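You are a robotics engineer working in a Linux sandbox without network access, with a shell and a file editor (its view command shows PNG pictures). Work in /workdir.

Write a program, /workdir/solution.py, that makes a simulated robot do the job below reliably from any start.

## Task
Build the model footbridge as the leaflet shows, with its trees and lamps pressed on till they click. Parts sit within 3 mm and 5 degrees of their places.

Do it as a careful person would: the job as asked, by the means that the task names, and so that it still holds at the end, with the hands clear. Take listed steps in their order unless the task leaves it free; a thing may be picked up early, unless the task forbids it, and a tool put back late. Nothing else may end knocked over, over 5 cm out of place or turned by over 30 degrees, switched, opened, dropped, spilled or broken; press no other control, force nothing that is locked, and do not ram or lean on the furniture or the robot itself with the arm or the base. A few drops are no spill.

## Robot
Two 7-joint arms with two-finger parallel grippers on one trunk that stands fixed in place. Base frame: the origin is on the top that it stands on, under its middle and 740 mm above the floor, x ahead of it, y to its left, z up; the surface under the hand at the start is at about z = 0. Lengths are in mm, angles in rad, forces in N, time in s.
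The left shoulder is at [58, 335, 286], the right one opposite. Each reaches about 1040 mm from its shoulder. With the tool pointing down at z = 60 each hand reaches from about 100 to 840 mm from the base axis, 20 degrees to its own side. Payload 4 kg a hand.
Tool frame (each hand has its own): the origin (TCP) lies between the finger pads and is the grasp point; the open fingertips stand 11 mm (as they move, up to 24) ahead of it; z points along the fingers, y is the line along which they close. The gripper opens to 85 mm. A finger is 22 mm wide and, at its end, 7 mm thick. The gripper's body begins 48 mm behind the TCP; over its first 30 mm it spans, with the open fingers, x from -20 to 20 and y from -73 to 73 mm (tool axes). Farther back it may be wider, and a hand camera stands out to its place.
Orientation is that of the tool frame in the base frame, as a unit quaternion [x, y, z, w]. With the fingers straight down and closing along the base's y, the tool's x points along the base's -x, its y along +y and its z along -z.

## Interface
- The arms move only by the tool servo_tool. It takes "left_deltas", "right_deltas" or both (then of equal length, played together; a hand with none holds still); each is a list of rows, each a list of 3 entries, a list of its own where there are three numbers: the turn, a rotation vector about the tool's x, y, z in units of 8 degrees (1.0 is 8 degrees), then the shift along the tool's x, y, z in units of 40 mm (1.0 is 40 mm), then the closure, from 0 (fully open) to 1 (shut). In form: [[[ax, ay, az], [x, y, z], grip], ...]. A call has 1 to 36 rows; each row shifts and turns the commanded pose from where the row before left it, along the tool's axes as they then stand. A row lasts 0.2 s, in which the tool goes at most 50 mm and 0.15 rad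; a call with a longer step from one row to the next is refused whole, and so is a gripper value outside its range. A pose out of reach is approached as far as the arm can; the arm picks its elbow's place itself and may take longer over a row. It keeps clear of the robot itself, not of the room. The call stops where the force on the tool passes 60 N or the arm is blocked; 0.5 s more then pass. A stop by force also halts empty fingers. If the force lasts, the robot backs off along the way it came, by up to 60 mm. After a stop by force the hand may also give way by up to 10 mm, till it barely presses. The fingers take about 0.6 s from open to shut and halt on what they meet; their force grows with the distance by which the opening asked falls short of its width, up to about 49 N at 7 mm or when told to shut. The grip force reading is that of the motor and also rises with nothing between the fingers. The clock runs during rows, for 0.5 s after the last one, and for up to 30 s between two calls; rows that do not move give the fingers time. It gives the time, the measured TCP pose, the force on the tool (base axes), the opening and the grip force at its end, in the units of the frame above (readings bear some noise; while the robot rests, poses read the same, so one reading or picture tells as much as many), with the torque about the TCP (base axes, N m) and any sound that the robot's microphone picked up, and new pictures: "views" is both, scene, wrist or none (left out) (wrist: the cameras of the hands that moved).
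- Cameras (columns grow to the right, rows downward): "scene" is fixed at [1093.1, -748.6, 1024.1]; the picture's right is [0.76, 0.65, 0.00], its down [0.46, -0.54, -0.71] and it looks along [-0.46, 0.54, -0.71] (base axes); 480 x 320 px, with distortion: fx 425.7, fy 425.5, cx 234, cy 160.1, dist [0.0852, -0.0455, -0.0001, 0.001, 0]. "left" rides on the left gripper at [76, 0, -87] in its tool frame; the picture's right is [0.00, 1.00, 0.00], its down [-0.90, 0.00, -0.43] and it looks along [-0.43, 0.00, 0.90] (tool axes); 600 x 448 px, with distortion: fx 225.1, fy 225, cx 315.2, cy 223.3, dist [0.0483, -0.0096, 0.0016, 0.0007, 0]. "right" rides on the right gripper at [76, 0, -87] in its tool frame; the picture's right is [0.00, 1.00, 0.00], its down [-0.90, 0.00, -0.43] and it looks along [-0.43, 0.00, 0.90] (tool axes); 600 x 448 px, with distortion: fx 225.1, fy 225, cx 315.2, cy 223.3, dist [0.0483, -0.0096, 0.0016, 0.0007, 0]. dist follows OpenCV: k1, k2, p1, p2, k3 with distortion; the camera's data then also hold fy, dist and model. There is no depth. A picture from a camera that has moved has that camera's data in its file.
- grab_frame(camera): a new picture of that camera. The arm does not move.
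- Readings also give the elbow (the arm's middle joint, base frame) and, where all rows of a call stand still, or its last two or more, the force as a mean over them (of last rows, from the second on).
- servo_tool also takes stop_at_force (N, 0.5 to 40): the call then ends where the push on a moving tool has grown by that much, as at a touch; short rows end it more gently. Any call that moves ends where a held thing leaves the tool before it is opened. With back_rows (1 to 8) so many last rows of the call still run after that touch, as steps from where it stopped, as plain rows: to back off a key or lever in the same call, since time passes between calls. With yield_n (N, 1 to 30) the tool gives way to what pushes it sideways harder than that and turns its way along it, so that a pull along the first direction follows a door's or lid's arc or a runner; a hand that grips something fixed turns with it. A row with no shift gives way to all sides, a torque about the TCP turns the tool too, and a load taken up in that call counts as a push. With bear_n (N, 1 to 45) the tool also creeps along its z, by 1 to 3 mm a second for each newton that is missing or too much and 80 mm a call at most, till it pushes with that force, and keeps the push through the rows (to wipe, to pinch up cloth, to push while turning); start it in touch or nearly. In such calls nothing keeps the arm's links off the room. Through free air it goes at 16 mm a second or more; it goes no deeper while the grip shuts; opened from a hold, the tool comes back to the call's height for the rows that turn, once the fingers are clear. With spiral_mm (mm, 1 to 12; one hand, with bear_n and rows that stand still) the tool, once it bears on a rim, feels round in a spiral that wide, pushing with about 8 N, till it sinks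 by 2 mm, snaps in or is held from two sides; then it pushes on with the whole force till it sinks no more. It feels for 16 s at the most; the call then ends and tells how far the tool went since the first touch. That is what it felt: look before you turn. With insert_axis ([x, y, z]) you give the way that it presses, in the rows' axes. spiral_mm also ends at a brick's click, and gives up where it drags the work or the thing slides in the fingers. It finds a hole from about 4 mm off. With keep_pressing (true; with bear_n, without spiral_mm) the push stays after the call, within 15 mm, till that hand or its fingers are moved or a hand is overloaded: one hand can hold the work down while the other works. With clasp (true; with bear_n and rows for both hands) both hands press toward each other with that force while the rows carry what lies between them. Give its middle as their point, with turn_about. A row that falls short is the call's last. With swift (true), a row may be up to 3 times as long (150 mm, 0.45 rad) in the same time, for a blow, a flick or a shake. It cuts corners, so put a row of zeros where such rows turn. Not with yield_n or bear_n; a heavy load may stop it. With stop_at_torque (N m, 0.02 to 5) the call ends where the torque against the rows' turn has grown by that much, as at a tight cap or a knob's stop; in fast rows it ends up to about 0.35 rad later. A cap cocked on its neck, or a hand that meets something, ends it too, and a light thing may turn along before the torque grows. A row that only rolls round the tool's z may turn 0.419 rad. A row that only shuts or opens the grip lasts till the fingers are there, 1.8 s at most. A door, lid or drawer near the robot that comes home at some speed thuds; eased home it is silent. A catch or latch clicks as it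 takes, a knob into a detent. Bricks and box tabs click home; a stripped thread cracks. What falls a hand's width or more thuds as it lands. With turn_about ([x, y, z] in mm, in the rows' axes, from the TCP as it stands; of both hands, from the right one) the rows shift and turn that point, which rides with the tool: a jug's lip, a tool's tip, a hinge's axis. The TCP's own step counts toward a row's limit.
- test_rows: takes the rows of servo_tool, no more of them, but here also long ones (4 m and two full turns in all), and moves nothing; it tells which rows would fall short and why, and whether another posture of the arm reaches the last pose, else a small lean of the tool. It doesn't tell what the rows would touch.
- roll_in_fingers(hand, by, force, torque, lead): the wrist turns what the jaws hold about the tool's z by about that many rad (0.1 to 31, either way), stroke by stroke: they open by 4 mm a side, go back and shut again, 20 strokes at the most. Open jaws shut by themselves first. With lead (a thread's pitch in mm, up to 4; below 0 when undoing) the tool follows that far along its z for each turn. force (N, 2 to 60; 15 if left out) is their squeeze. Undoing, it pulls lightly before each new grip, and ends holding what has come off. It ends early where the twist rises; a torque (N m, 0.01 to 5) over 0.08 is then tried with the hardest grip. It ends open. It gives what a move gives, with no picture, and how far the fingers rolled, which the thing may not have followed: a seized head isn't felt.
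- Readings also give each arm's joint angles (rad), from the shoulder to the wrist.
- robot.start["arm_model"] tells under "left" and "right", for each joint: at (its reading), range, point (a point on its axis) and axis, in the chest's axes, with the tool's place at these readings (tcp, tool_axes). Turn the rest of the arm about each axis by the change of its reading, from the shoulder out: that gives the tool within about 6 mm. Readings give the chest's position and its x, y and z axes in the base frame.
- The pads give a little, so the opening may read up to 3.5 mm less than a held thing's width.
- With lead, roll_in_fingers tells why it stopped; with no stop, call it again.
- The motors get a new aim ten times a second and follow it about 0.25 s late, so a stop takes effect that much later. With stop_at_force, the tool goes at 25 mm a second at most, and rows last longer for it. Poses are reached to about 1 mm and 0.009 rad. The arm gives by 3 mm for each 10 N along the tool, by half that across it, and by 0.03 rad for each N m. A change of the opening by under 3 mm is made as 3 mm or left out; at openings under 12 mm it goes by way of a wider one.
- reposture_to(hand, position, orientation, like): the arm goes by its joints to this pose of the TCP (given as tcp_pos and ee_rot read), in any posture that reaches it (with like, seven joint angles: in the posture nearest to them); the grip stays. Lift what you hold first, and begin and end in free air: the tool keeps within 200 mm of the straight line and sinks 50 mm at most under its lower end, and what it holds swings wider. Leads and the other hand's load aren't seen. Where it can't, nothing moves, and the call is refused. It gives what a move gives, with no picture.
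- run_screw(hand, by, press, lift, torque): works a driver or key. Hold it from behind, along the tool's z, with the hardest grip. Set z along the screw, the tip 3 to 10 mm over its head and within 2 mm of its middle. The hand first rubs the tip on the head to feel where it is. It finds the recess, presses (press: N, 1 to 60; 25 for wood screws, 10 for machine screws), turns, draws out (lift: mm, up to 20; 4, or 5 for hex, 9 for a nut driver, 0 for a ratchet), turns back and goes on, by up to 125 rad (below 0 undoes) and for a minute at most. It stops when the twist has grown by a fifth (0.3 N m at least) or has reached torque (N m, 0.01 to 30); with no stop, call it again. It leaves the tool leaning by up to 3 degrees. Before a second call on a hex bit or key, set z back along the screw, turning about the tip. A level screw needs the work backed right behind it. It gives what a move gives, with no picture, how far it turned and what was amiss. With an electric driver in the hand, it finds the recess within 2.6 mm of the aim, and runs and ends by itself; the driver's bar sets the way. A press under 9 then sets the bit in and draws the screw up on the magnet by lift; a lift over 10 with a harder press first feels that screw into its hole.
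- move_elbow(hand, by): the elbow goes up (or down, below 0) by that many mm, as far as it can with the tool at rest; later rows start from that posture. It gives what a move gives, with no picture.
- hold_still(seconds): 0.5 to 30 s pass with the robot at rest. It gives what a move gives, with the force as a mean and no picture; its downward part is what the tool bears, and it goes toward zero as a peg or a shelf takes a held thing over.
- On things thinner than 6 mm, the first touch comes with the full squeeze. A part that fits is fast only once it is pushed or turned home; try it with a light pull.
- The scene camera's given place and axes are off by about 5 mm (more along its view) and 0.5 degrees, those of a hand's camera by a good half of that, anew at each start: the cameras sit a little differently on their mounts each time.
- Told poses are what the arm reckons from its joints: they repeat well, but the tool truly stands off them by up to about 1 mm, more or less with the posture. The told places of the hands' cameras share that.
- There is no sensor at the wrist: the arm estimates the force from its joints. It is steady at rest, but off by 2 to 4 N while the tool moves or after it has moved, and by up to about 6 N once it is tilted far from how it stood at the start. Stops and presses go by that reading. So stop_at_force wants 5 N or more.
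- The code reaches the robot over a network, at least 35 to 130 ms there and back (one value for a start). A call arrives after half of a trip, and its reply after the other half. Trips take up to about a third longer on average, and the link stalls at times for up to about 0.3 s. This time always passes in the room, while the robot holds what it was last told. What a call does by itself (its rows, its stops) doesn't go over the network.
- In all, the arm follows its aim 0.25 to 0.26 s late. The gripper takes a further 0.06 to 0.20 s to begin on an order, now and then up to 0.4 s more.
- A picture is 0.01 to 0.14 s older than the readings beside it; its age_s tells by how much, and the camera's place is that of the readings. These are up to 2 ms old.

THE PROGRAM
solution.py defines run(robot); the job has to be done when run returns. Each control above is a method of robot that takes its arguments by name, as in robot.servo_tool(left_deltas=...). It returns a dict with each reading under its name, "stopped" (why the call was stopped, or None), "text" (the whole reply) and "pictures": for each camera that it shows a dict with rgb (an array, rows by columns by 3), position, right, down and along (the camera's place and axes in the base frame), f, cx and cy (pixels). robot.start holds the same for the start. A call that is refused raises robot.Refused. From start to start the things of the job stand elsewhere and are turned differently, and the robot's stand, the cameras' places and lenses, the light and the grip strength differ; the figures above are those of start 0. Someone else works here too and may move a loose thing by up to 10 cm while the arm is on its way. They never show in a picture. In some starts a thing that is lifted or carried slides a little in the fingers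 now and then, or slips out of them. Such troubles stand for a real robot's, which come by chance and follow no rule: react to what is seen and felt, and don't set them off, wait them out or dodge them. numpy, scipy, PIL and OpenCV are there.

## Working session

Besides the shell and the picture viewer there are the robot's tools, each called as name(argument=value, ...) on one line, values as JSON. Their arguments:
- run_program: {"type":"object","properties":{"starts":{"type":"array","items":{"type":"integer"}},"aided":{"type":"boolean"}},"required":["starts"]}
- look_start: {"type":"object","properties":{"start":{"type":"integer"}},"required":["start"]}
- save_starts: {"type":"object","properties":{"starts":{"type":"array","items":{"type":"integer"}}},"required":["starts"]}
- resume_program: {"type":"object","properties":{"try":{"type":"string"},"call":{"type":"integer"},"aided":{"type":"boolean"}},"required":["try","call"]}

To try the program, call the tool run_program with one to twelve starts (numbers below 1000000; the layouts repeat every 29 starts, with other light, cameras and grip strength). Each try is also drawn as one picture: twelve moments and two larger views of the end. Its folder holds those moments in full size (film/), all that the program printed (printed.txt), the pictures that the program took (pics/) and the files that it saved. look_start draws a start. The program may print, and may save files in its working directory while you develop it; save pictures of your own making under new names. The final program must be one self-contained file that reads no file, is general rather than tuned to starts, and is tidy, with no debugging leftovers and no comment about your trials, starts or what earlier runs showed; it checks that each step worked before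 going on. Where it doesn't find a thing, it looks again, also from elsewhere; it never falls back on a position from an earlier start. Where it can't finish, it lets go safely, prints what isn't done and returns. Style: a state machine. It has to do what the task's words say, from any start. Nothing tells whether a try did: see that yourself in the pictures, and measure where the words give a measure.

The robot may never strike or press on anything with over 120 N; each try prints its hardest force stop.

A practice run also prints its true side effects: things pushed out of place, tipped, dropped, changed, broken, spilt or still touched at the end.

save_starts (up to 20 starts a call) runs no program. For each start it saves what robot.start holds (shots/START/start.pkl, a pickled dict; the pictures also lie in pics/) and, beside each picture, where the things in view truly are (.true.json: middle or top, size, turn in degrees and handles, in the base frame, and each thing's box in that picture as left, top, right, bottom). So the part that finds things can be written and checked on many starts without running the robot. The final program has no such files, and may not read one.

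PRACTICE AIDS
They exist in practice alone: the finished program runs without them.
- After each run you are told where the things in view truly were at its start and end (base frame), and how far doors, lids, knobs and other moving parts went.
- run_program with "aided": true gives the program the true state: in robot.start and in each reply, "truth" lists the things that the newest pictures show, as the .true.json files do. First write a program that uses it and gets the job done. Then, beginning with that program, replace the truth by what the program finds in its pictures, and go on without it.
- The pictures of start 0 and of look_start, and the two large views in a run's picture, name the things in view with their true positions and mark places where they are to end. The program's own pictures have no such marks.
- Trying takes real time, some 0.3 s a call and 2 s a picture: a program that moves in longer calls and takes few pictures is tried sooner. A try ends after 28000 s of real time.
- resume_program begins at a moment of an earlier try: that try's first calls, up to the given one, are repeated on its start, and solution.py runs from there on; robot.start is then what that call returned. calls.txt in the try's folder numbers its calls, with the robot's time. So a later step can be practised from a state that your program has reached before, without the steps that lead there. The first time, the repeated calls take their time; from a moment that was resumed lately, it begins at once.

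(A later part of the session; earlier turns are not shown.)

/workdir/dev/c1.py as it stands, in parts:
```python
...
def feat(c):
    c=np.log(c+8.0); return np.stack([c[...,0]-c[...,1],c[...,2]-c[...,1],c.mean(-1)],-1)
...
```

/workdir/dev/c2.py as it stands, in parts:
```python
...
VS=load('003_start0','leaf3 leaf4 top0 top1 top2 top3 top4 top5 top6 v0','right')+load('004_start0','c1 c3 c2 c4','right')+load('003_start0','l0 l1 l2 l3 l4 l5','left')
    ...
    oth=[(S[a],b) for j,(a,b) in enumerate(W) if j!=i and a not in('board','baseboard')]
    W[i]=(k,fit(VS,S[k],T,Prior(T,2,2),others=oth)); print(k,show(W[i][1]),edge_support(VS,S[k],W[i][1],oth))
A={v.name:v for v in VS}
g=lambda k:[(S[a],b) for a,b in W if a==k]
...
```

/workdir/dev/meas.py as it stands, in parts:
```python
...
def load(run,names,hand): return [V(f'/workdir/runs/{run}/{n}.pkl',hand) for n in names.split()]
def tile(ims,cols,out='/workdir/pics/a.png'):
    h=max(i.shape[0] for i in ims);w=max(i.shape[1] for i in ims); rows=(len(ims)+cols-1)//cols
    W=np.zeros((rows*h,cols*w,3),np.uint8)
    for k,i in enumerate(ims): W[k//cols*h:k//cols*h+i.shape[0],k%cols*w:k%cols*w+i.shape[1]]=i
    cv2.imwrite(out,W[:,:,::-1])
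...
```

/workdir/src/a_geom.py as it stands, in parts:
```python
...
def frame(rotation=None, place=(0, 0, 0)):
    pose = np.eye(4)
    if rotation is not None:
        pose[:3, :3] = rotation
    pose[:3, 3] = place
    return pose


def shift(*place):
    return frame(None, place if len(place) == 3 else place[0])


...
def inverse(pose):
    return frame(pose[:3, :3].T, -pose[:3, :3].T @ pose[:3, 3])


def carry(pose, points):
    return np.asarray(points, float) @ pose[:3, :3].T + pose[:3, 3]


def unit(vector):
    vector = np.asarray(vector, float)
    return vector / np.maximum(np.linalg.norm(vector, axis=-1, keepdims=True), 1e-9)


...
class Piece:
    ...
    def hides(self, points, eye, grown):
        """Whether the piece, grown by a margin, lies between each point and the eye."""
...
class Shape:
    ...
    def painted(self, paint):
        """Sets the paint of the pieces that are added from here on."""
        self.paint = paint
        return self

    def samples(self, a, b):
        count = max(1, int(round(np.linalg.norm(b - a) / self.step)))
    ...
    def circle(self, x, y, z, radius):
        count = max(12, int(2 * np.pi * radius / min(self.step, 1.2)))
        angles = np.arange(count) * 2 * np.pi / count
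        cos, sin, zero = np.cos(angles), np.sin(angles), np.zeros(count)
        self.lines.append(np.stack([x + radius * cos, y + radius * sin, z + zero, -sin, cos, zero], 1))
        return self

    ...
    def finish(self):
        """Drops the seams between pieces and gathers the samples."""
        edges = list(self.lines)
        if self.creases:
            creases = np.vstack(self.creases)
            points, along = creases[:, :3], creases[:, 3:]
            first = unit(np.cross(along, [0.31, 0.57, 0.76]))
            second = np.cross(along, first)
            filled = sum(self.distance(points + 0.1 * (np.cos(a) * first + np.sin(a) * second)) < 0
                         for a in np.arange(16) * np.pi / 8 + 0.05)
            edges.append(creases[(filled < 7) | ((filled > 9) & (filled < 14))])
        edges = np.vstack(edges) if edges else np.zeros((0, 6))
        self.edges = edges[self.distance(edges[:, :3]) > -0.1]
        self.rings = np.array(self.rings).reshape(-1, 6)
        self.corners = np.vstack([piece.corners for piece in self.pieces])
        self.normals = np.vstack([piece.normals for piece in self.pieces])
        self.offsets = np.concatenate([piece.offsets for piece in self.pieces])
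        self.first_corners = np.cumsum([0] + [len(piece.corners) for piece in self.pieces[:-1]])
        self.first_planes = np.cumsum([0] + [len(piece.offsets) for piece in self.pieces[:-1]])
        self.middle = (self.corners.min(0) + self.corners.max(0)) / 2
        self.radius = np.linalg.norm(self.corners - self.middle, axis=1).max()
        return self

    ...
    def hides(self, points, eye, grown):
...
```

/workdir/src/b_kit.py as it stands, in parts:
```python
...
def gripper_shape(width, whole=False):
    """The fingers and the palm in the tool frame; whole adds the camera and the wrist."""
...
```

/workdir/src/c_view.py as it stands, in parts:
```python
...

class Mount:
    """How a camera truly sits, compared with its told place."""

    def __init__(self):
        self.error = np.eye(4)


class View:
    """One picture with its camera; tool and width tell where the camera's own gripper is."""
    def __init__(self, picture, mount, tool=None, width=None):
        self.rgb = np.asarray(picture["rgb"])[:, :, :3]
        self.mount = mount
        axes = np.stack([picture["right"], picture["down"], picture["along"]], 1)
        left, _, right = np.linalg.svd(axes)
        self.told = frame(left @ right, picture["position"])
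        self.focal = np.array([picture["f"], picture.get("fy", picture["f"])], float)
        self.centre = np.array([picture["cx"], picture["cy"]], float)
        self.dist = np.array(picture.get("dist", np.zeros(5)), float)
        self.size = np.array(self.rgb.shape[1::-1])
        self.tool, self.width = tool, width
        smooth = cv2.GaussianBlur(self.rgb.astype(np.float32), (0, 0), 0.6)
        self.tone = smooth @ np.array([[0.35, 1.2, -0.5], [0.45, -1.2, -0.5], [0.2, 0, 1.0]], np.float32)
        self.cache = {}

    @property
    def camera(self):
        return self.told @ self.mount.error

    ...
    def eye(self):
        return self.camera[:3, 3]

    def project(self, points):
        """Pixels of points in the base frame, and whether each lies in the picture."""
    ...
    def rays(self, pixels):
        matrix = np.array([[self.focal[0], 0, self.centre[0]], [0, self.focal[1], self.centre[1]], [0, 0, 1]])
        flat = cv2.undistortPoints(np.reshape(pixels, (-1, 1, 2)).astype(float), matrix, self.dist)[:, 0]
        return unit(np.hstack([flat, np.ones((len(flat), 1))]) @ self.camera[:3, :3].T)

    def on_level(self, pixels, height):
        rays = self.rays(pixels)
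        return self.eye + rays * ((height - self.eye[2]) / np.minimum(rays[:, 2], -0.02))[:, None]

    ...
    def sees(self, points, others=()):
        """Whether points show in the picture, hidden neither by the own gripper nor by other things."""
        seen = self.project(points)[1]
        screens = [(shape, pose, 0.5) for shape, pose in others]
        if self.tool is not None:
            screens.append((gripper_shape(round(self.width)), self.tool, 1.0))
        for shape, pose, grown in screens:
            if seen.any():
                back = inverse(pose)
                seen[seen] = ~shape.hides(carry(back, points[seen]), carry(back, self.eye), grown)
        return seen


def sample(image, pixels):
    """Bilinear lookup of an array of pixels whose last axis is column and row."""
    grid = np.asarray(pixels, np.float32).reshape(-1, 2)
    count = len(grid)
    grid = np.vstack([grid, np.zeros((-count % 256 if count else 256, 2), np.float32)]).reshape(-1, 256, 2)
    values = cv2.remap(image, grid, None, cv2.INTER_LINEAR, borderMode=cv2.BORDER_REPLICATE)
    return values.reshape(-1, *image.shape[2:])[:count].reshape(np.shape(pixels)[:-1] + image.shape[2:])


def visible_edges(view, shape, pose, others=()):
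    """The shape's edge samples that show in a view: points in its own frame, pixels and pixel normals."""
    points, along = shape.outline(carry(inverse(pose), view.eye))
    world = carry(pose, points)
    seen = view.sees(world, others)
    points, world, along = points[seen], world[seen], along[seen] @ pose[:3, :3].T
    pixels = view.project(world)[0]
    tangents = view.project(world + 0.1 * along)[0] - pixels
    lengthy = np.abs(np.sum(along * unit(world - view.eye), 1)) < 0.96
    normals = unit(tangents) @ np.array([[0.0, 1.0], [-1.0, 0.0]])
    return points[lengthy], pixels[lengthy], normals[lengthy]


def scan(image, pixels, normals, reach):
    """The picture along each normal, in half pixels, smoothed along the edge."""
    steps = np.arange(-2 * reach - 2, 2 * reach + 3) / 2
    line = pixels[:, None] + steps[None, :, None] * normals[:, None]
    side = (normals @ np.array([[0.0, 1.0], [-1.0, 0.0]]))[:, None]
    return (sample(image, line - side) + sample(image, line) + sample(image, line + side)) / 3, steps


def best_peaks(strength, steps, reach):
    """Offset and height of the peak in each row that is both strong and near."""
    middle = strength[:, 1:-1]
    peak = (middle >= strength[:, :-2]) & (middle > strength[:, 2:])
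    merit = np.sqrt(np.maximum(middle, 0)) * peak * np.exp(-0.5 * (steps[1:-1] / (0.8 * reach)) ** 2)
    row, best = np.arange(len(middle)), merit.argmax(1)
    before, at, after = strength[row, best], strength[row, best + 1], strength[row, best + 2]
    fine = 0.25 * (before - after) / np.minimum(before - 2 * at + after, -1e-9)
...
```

View /workdir/pics/a.png

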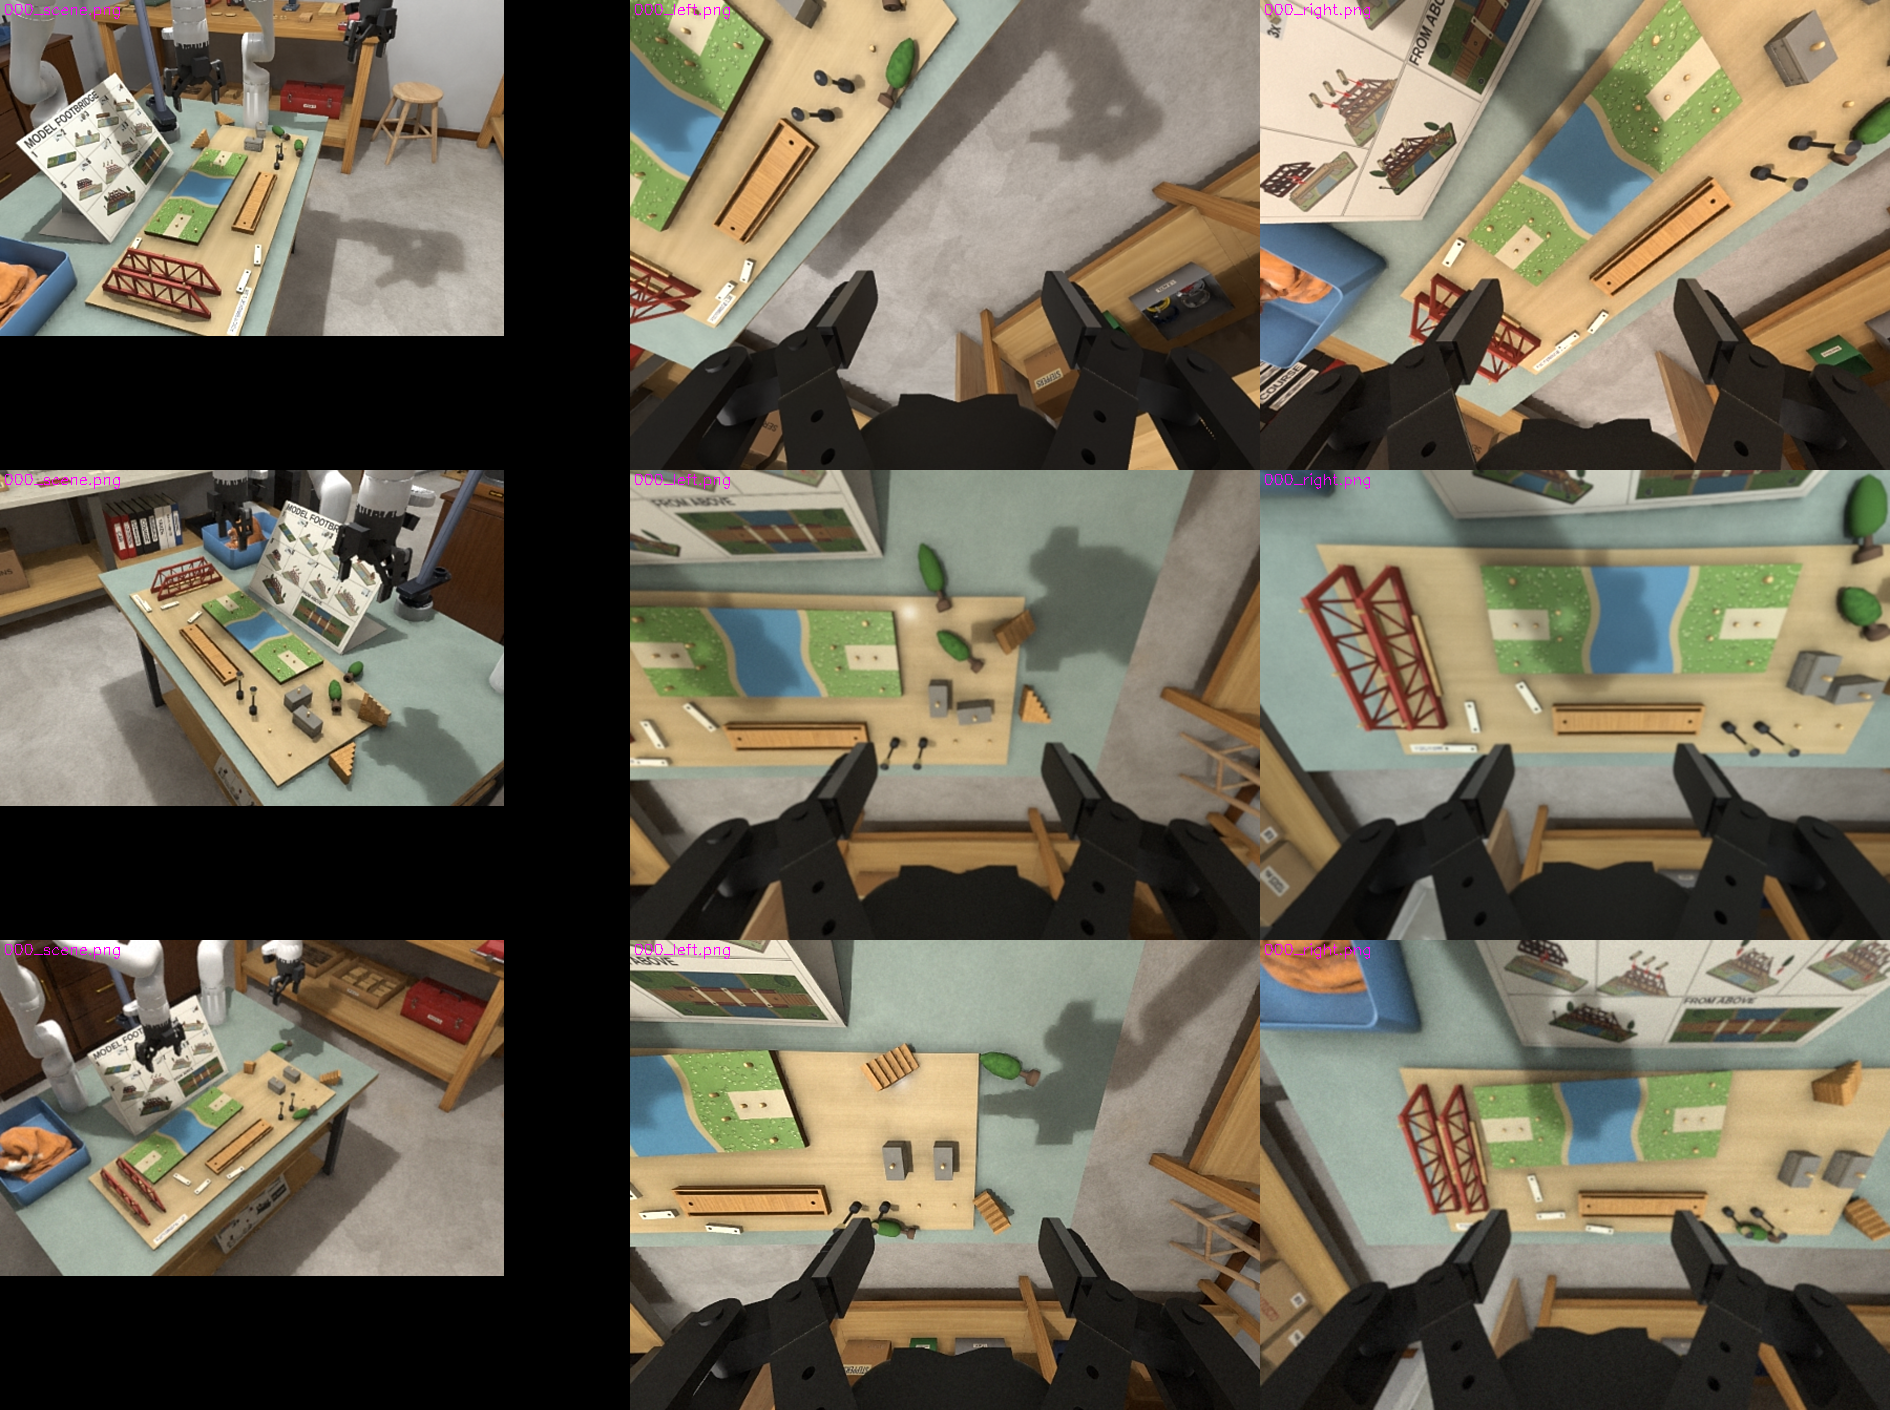

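```bash
cd /workdir && python3 - <<'E'
s=open('src/a_geom.py').read()
i=s.index('        self.corners = np.vstack([piece.corners'); j=s.index('        return self\n\n    @cached')
block=s[i:j]; s=s[:i]+s[j:]
s=s.replace('        edges = list(self.lines)\n',block+'        edges = list(self.lines)\n')
open('src/a_geom.py','w').write(s)
E
python3 dev/c2.py
```

```text
0.07341527938842773
0.3462059497833252
board [525.02 -70.47  11.62] rot [-0.15 -0.12 89.91] (np.float64(0.6780285637484604), 2061)
leaflet [242.27 -62.01   3.74] rot [ 0.33 -1.37 -1.06] (np.float64(0.7099613571440238), 842)
baseboard [455.4  -69.71  28.23] rot [-0.33 -0.13 89.92] (np.float64(0.6841759231526444), 8448)
deck [610.16 -69.65  12.38] rot [-0.93  0.05 89.92] (np.float64(0.6768020710053926), 6880)
pier [519.62 296.92  13.2 ] rot [ 0.37 -0.52 95.29] (np.float64(0.41061807708214487), 2626)
pier [506.35 213.04  12.87] rot [  -0.25   -0.31 -173.59] (np.float64(0.4849671806472649), 2964)
stair [334.03 208.37  17.49] rot [-89.78   0.38  60.31] (np.float64(0.7042155127080681), 2570)
truss [ 504.61 -379.74   12.72] rot [0.35 0.21 0.1 ] (np.float64(0.48095129235950407), 4648)
truss [ 504.08 -435.18   12.97] rot [-0.22  0.15 -0.09] (np.float64(0.5428111713747847), 1866)
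beam [ 404.86 -333.77   11.41] rot [ -0.09  -0.35 140.2 ] (np.float64(0.8100225280998937), 1458)
beam [ 531.11 -297.83   11.82] rot [-0.02  0.02 93.93] (np.float64(0.7971969215000811), 1453)
tree [454.85 238.61  27.56] rot [178.03  89.81  92.5 ] (np.float64(0.5831230750313728), 2141)
lamp [625.14 105.46  12.37] rot [-0.18 -0.02  0.01] (np.float64(0.6716397058409814), 1344)
lamp [625.13 160.44  12.38] rot [-0.53 -0.14  0.  ] (np.float64(0.636736659007668), 1122)
```

View /workdir/pics/a.png

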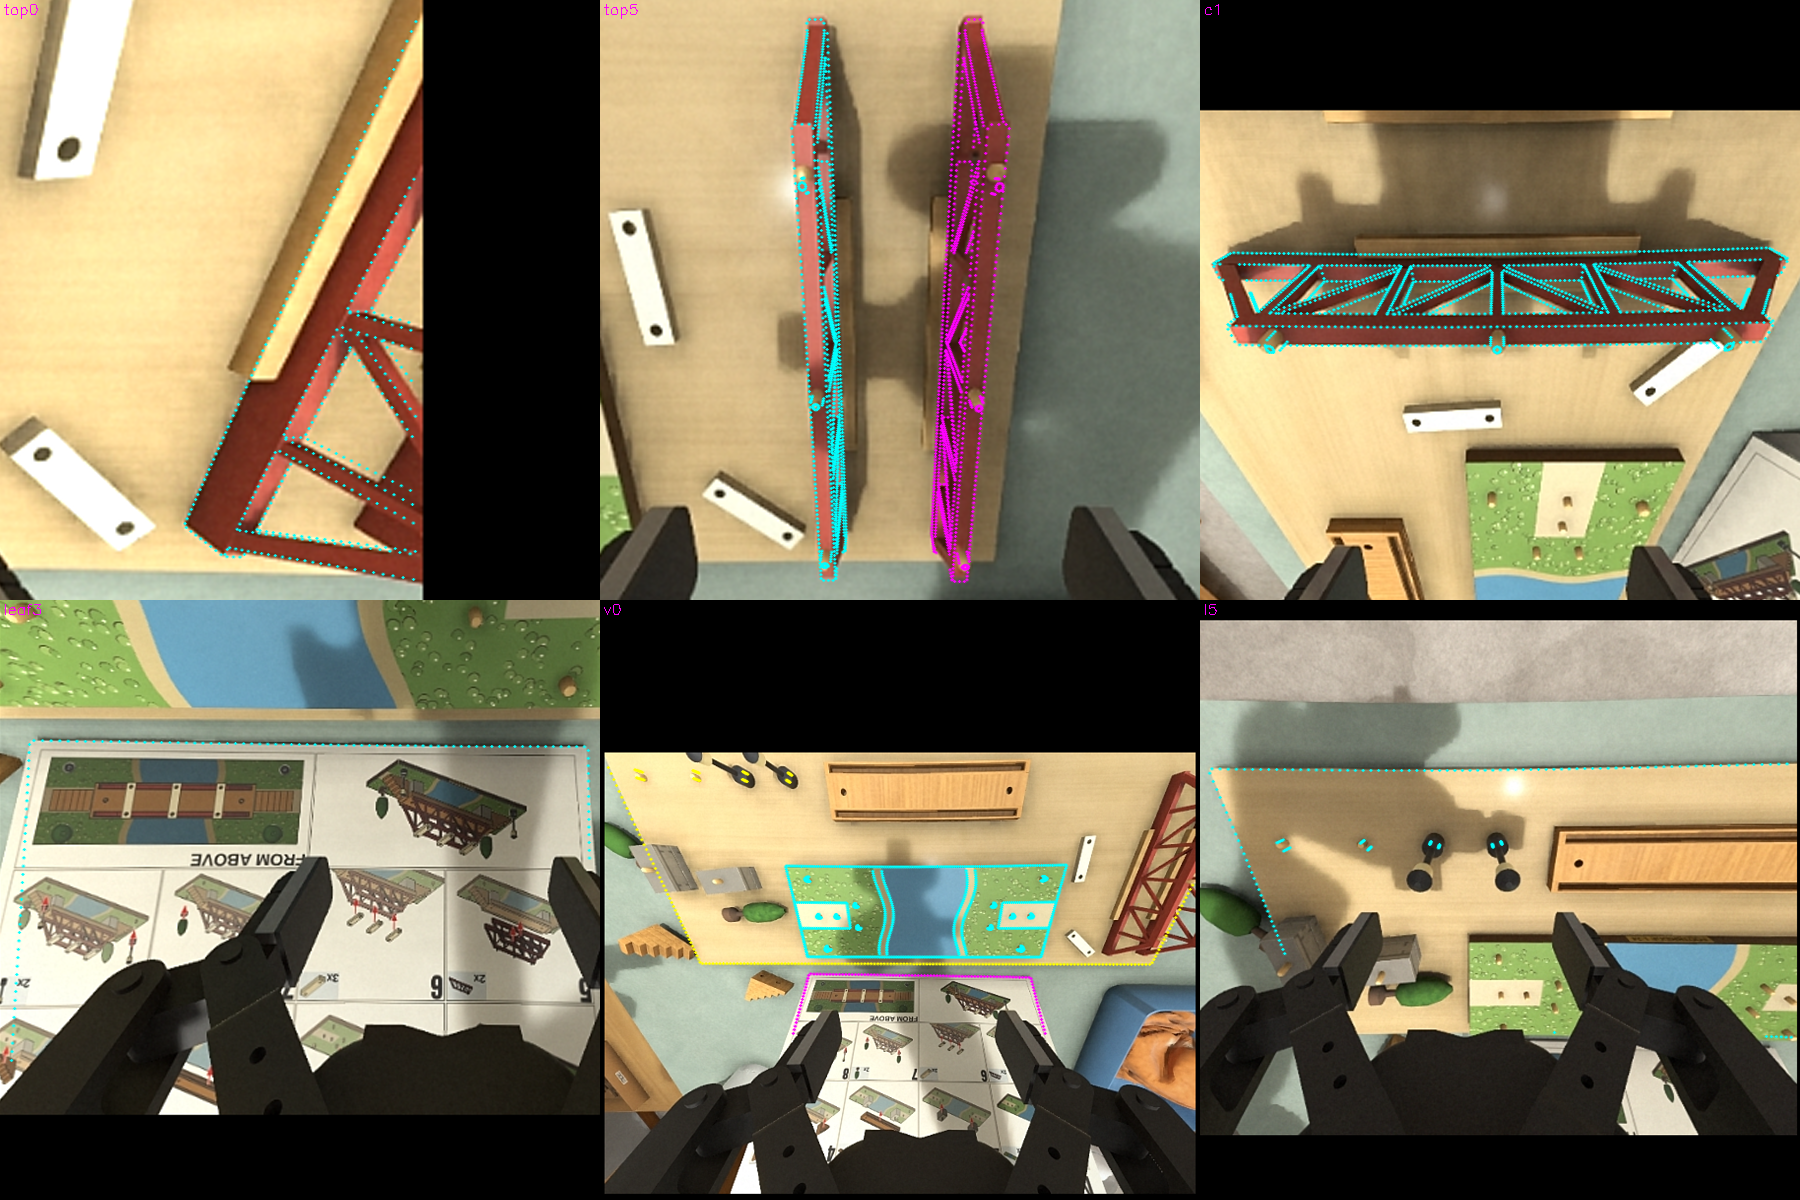

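```bash
cd /workdir && cat > dev/c3.py <<'E'
exec(open('/workdir/dev/c2.py').read().split('A={v.name')[0].replace("print(k,show","(k,show"))
data={}
for v in VS:
    F=feat(cv2.GaussianBlur(v.rgb.astype(np.float32),(0,0),0.7)); c=np.array([.12,-.3]); f=F[:260:2,::2].reshape(-1,3); f=f[f[:,2]>4.5]
    for r in (.12,.08,.05,.05): c=f[np.linalg.norm(f[:,:2]-c,axis=1)<r,:2].mean(0)
    l=np.percentile(f[np.linalg.norm(f[:,:2]-c,axis=1)<r,2],70); F=F-np.r_[c,l]; print(v.name,c,l)
    for i,(k,T) in enumerate(W):
        P,N,pa=S[k].skin; Pw=carry(T,P); oth=[(S[a],b) for j,(a,b) in enumerate(W) if j!=i and a!='board' and (a!='baseboard' or k=='board')]
        ok=(np.sum((unit(N)@T[:3,:3].T)*unit(v.eye-Pw),1)>0.35)&v.sees(Pw,oth)&~S[k].hides(P,carry(inverse(T),v.eye),-.1)
        for p,x in zip(pa[ok],sample(F,v.project(Pw[ok])[0])): data.setdefault((k,p),[]).append(x)
    Pw=np.c_[np.random.uniform(200,740,300),np.random.uniform(-450,500,300),np.zeros(300)]; ok=v.sees(Pw,[(S[a],b) for a,b in W])
    data.setdefault(('table','table'),[]).extend(sample(F,v.project(Pw[ok])[0]))
im=np.full((900,1800,3),255,np.uint8); rng=np.random.default_rng(1)
for n,(k,x) in enumerate(data.items()):
    x=np.array(x); print(k,len(x),np.percentile(x,[10,50,90],0).T.round(2).tolist()); col=tuple(int(c) for c in cv2.cvtColor(np.uint8([[[n*13%180,255,[230,130][n%2]]]]),cv2.COLOR_HSV2BGR)[0,0])
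    for a,b,l in x[rng.permutation(len(x))[:500]]:
        cv2.circle(im,(int(400+a*500),int(450-b*500)),1,col,-1); cv2.circle(im,(int(1450+b*500),int(150-l*280)),1,col,-1)
    a,b,l=np.median(x,0); cv2.putText(im,k[0][:4]+':'+k[1],(int(400+a*500),int(450-b*500)),0,.5,(0,0,0),1); cv2.putText(im,k[0][:4]+':'+k[1],(int(1450+b*500),int(150-l*280)),0,.5,(0,0,0),1)
cv2.imwrite('/workdir/pics/a.png',im)
E
python3 dev/c3.py
```

```text
0.07627105712890625
0.35240721702575684
leaf3 [ 0.13 -0.33] 5.134517
leaf4 [ 0.1  -0.31] 5.4057374
top0 [ 0.14 -0.32] 5.205598
top1 [ 0.13 -0.32] 5.2480006
top2 [ 0.13 -0.32] 5.3518357
top3 [ 0.13 -0.32] 5.3154016
top4 [ 0.14 -0.32] 5.2426085
top5 [ 0.13 -0.31] 5.280468
top6 [ 0.14 -0.31] 5.220556
v0 [ 0.13 -0.31] 5.347694
c1 [ 0.13 -0.31] 5.3186846
c3 [ 0.14 -0.33] 5.2977
c2 [ 0.14 -0.32] 5.266571
c4 [ 0.14 -0.33] 5.2821193
l0 [ 0.13 -0.29] 5.2818055
l1 [ 0.14 -0.3 ] 5.2991586
l2 [ 0.13 -0.29] 5.219546
l3 [ 0.13 -0.29] 5.3824415
l4 [ 0.13 -0.29] 5.346923
l5 [ 0.15 -0.32] 5.3049755
('board', np.str_('board')) 217 [[-0.03, 0.0, 0.02], [-0.03, -0.0, 0.02], [-0.54, -0.05, 0.06]]
('leaflet', np.str_('white')) 376 [[-0.24, -0.1, 0.06], [-0.05, 0.19, 0.24], [-0.99, -0.25, 0.18]]
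('baseboard', np.str_('grass')) 782 [[-0.35, -0.32, -0.26], [-0.33, -0.27, -0.2], [-0.79, -0.33, -0.18]]
('baseboard', np.str_('water')) 386 [[-0.54, -0.5, -0.41], [0.41, 0.45, 0.46], [-0.68, -0.26, -0.1]]
('stair', np.str_('wood')) 329 [[0.03, 0.14, 0.2], [-0.28, -0.21, -0.07], [-1.06, -0.73, -0.08]]
('truss', np.str_('red')) 179 [[0.21, 0.58, 0.69], [-0.07, 0.03, 0.16], [-1.37, -1.06, -0.47]]
('beam', np.str_('white')) 676 [[-0.13, -0.11, 0.02], [-0.03, 0.2, 0.26], [-0.72, 0.12, 0.31]]
('table', 'table') 488 [[-0.22, -0.2, -0.14], [0.16, 0.21, 0.22], [-0.7, -0.13, -0.01]]
('tree', np.str_('leaf')) 322 [[-0.52, -0.49, -0.28], [-0.43, -0.38, -0.29], [-1.47, -0.85, -0.63]]
('tree', np.str_('clay')) 122 [[0.03, 0.09, 0.12], [-0.09, 0.05, 0.11], [-1.54, -0.84, -0.57]]
('pier', np.str_('stone')) 642 [[-0.09, -0.06, -0.0], [0.05, 0.15, 0.21], [-1.05, -0.52, -0.15]]
('deck', np.str_('wood')) 414 [[0.11, 0.16, 0.25], [-0.36, -0.18, -0.13], [-1.45, -0.64, -0.08]]
('lamp', np.str_('black')) 383 [[-0.12, -0.05, 0.02], [-0.03, 0.16, 0.27], [-1.48, -1.26, -0.63]]
('lamp', np.str_('glass')) 26 [[-0.09, -0.04, -0.01], [-0.05, 0.0, 0.16], [-0.41, -0.13, -0.03]]
```

View /workdir/pics/a.png

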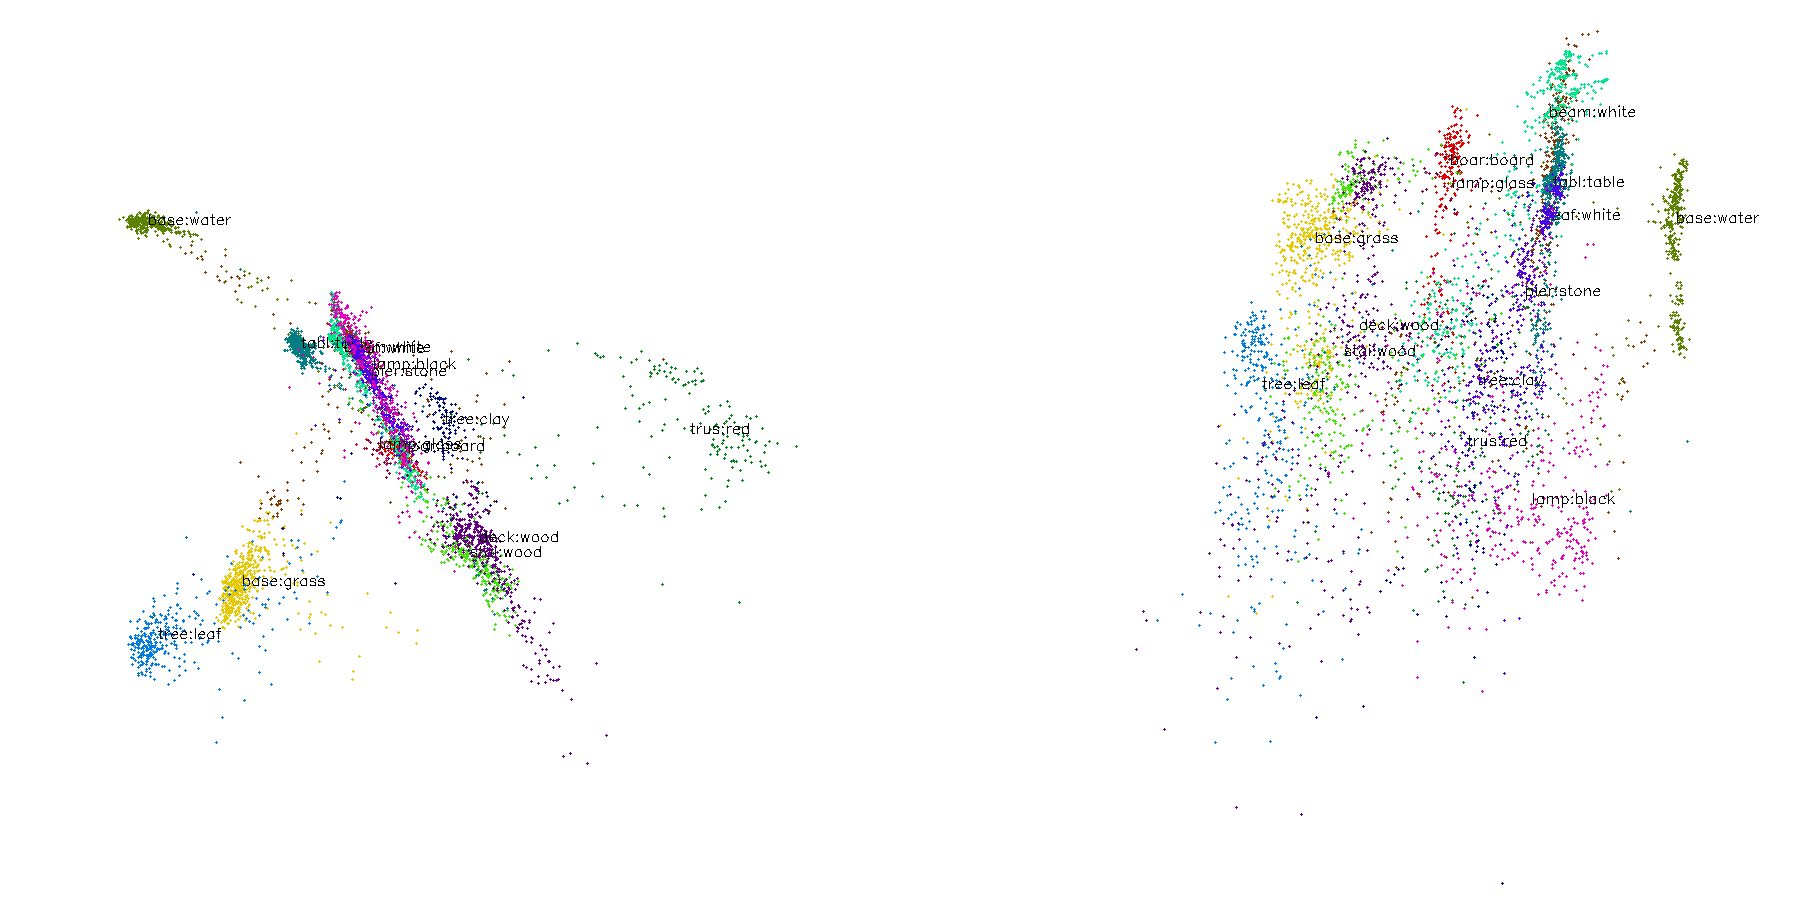

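```bash
cd /workdir && python3 - <<'E'
s=open('src/c_view.py').read()
s=s.replace('''class Mount:
    """How a camera truly sits, compared with its told place."""

    def __init__(self):
        self.error = np.eye(4)
''','''# Each paint, lit and shaded, as logarithms of red/green, blue/green and brightness against the lit project board,
# and the spread of its hue.
PAINTS = {
    "board": ((0.0, 0.0, 0.08), (0.01, -0.03, -0.8), 0.032),
    "table": ((-0.21, 0.22, 0.02), (-0.18, 0.18, -0.8), 0.03),
    "water": ((-0.5, 0.46, -0.1), (-0.5, 0.44, -0.8), 0.06),
    "grass": ((-0.31, -0.24, -0.15), (-0.33, -0.26, -0.8), 0.055),
    "leaf": ((-0.5, -0.39, -0.6), (-0.44, -0.36, -1.5), 0.075),
    "wood": ((0.13, -0.18, 0.0), (0.18, -0.25, -1.5), 0.055),
    "red": ((0.5, 0.12, -0.45), (0.63, 0.0, -1.4), 0.11),
    "clay": ((0.07, 0.09, -0.55), (0.11, 0.03, -1.5), 0.04),
    "white": ((-0.12, 0.24, 0.35), (-0.08, 0.17, -0.25), 0.035),
    "stone": ((-0.09, 0.2, -0.15), (-0.03, 0.09, -1.05), 0.035),
    "black": ((-0.08, 0.21, -1.15), (-0.05, 0.17, -2.4), 0.06),
}


class Mount:
    """How a camera truly sits, compared with its told place, and the hue that the project board has in it."""

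    def __init__(self):
        self.error = np.eye(4)
        self.board_hue = np.array([0.12, -0.3])
''')
s=s.replace('''        self.cache = {}
''','''        self.matrix = np.array([[self.focal[0], 0, self.centre[0]], [0, self.focal[1], self.centre[1]], [0, 0, 1]])
''')
s=s.replace('''        matrix = np.array([[self.focal[0], 0, self.centre[0]], [0, self.focal[1], self.centre[1]], [0, 0, 1]])
        flat = cv2.undistortPoints(np.reshape(pixels, (-1, 1, 2)).astype(float), matrix, self.dist)[:, 0]
        return unit(np.hstack([flat, np.ones((len(flat), 1))]) @ self.camera[:3, :3].T)

    def on_level(self, pixels, height):
        rays = self.rays(pixels)
''','''        return unit(np.hstack([(pixels - self.centre) / self.focal, np.ones((len(pixels), 1))]) @ self.camera[:3, :3].T)

    def on_level(self, pixels, height):
        """Where pixels of the undistorted picture meet a height."""
        rays = self.rays(pixels)
''')
s=s.replace('''        return seen


def sample(''','''        return seen

    def covered(self, placed, margin=1):
        """The pixels of the undistorted picture that placed shapes cover."""
        mask = np.zeros(self.size[::-1], np.uint8)
        for shape, pose in placed:
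            to_pixels = np.eye(4)
            to_pixels[:3] = self.matrix @ (inverse(self.camera) @ pose)[:3]
            for piece in shape.pieces:
                local = carry(to_pixels, piece.corners)
                if local[:, 2].max() > 5:
                    pixels = local[:, :2] / np.maximum(local[:, 2:], 3)
                    cv2.fillConvexPoly(mask, cv2.convexHull(np.int32(np.round(4 * pixels))), 1, cv2.LINE_8, 2)
        return cv2.dilate(mask, np.ones((2 * margin + 1,) * 2, np.uint8)) > 0

    @cached_property
    def colours(self):
        """The undistorted picture as hue and brightness against the project board."""
        flat = cv2.undistort(cv2.GaussianBlur(self.rgb.astype(np.float32), (0, 0), 0.6), self.matrix, self.dist)
        logs = np.log(flat + 8)
        colours = np.stack([logs[..., 0] - logs[..., 1], logs[..., 2] - logs[..., 1], logs.mean(2)], 2)
        bright = colours[::3, ::3][colours[::3, ::3, 2] > 4.5]
        level = 5.27
        for reach in (0.1, 0.07, 0.05, 0.04):
            near = bright[np.linalg.norm(bright[:, :2] - self.mount.board_hue, axis=1) < reach]
            if len(near) > 500:
                self.mount.board_hue, level = near[:, :2].mean(0), np.percentile(near[:, 2], 70)
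        return colours - np.float32([*self.mount.board_hue, level])

    @cached_property
    def evidence(self):
        """For each paint, how far each undistorted pixel speaks for it (up to 1) or against it (down to -1)."""
        shares = {}
        for paint, (lit, shaded, spread) in PAINTS.items():
            scale = np.float32([1 / spread, 1 / spread, 1 / 0.15])
            offset, way = (self.colours - np.float32(lit)) * scale, np.float32(np.subtract(shaded, lit)) * scale
            offset -= np.clip(offset @ way / (way @ way), 0, 1)[..., None] * way
            shares[paint] = (1 + np.einsum("ijk,ijk->ij", offset, offset) / 8) ** -5
        total = sum(shares.values()) + 0.003
        blind = np.ones(total.shape, bool)
        blind[2:-2, 2:-2] = False
        if self.tool is not None:
            blind |= self.covered([(gripper_shape(round(self.width)), self.tool @ shift(0, 0, 0))], 5)
        evidence = {}
        for paint, share in shares.items():
            bare = sum(shares[ground] for ground in ("board", "table", "water", "grass") if ground != paint)
            evidence[paint] = np.where(blind, 0, (1.3 * share - 0.7 * bare) / total - 0.3).astype(np.float16)
        return evidence


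def sample(''')
s=s.replace('self.tool @ shift(0, 0, 0)','self.tool')
s+='''

class Palette:
    """Scores poses of a shape by the colours that they cover, in pictures where other things are blanked out."""

    def __init__(self, views, shape, blanked=()):
        points, normals, paints = shape.skin
        self.paints = list(dict.fromkeys(paints[np.isin(paints, list(PAINTS))]))
        kept = np.isin(paints, self.paints)
        self.points = np.float32(np.vstack([points[kept].T, np.ones(kept.sum())]))
        self.faces = np.float32(np.vstack([normals[kept].T, -np.sum(points * normals, 1)[kept]]))
        self.layers = np.array([self.paints.index(paint) for paint in paints[kept]])
        self.views, self.middle = views, shape.middle
        self.maps = [np.float32([view.evidence[paint] for paint in self.paints]) * ~view.covered(blanked)
                     for view in views]

    def lookup(self, index, local, layers):
        """The evidence at points in a camera's axes; their coordinates lie along the second last axis."""
        view, maps = self.views[index], self.maps[index]
        depth = np.maximum(local[..., 2, :], np.float32(1))
        columns, rows = (np.clip(local[..., i, :] / depth * np.float32(view.focal[i]) + np.float32(view.centre[i] + 0.5),
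                                 0, view.size[i] - 1).astype(np.int32) for i in (0, 1))
        return maps.ravel().take((layers * view.size[1] + rows) * view.size[0] + columns)

    def scores(self, poses):
        """For each pose, the evidence summed over the area that it shows, and that area where it isn't blank."""
        total, shown = np.zeros(len(poses)), np.zeros(len(poses))
        for index, view in enumerate(self.views):
            in_camera = np.float32(inverse(view.camera)[:3] @ poses)
            eyes = np.einsum("nji,nj->ni", poses[:, :3, :3], view.eye - poses[:, :3, 3])
            sight = np.hstack([eyes, np.ones((len(eyes), 1))]) / np.linalg.norm(eyes - self.middle, axis=1)[:, None]
            areas = np.maximum(np.float32(sight) @ self.faces, 0)
            values = self.lookup(index, (in_camera.reshape(-1, 4) @ self.points).reshape(len(poses), 3, -1), self.layers)
            total += np.sum(values * areas, 1)
            shown += np.sum((values != 0) * areas, 1)
        return total, shown

    def seeds(self, height, random):
        """Points up to a height that have the shape's main paint in most pictures."""
        layer = np.bincount(self.layers).argmax()
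        found = []
        for view, maps in zip(self.views, self.maps):
            pixels = np.argwhere(maps[layer] > 0.4)[:, ::-1]
            if len(pixels):
                found.append(view.on_level(random.choice(pixels, 4000), random.uniform(0, height, 4000)))
        points = np.vstack(found + [np.zeros((0, 3))])
        votes = sum(self.lookup(index, carry(inverse(view.camera), points).T, layer)
                    for index, view in enumerate(self.views))
        return points[votes > 0.4], votes[votes > 0.4]
'''
open('src/c_view.py','w').write(s)
E
cat > dev/c4.py <<'E'
__name__='x'
exec(open('/workdir/dev/c1.py').read())
COL=dict(board=(230,200,140),table=(110,150,150),water=(0,80,255),grass=(120,255,60),leaf=(0,120,0),wood=(255,120,0),red=(255,0,0),clay=(140,0,160),white=(255,255,255),stone=(90,90,110),black=(0,0,0))
def classes(v):
    E=np.float32([v.evidence[p] for p in PAINTS]); c=np.uint8([COL[p] for p in PAINTS])[E.argmax(0)]; c[E.max(0)<=0.1]=(255,0,255); return c
def startviews(s):
    d=pickle.load(open(f'/workdir/shots/{s}/start.pkl','rb'))
    vs=[View(d['pictures'][h],Mount(),frame(Rotation.from_quat(d[h+'_ee_rot']).as_matrix(),d[h+'_tcp_pos']),85) for h in('left','right')]
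    return vs+[View(d['pictures']['scene'],Mount())]
if len(sys.argv)>1:
    ims=[]
    for s in sys.argv[1:]:
        t=time.time(); ims+=[classes(v) for v in startviews(s)]; print(time.time()-t)
    tile(ims,3)
E
python3 dev/c4.py 11 17 25
```

```text
0.30741405487060547
0.27776432037353516
0.28250551223754883
```

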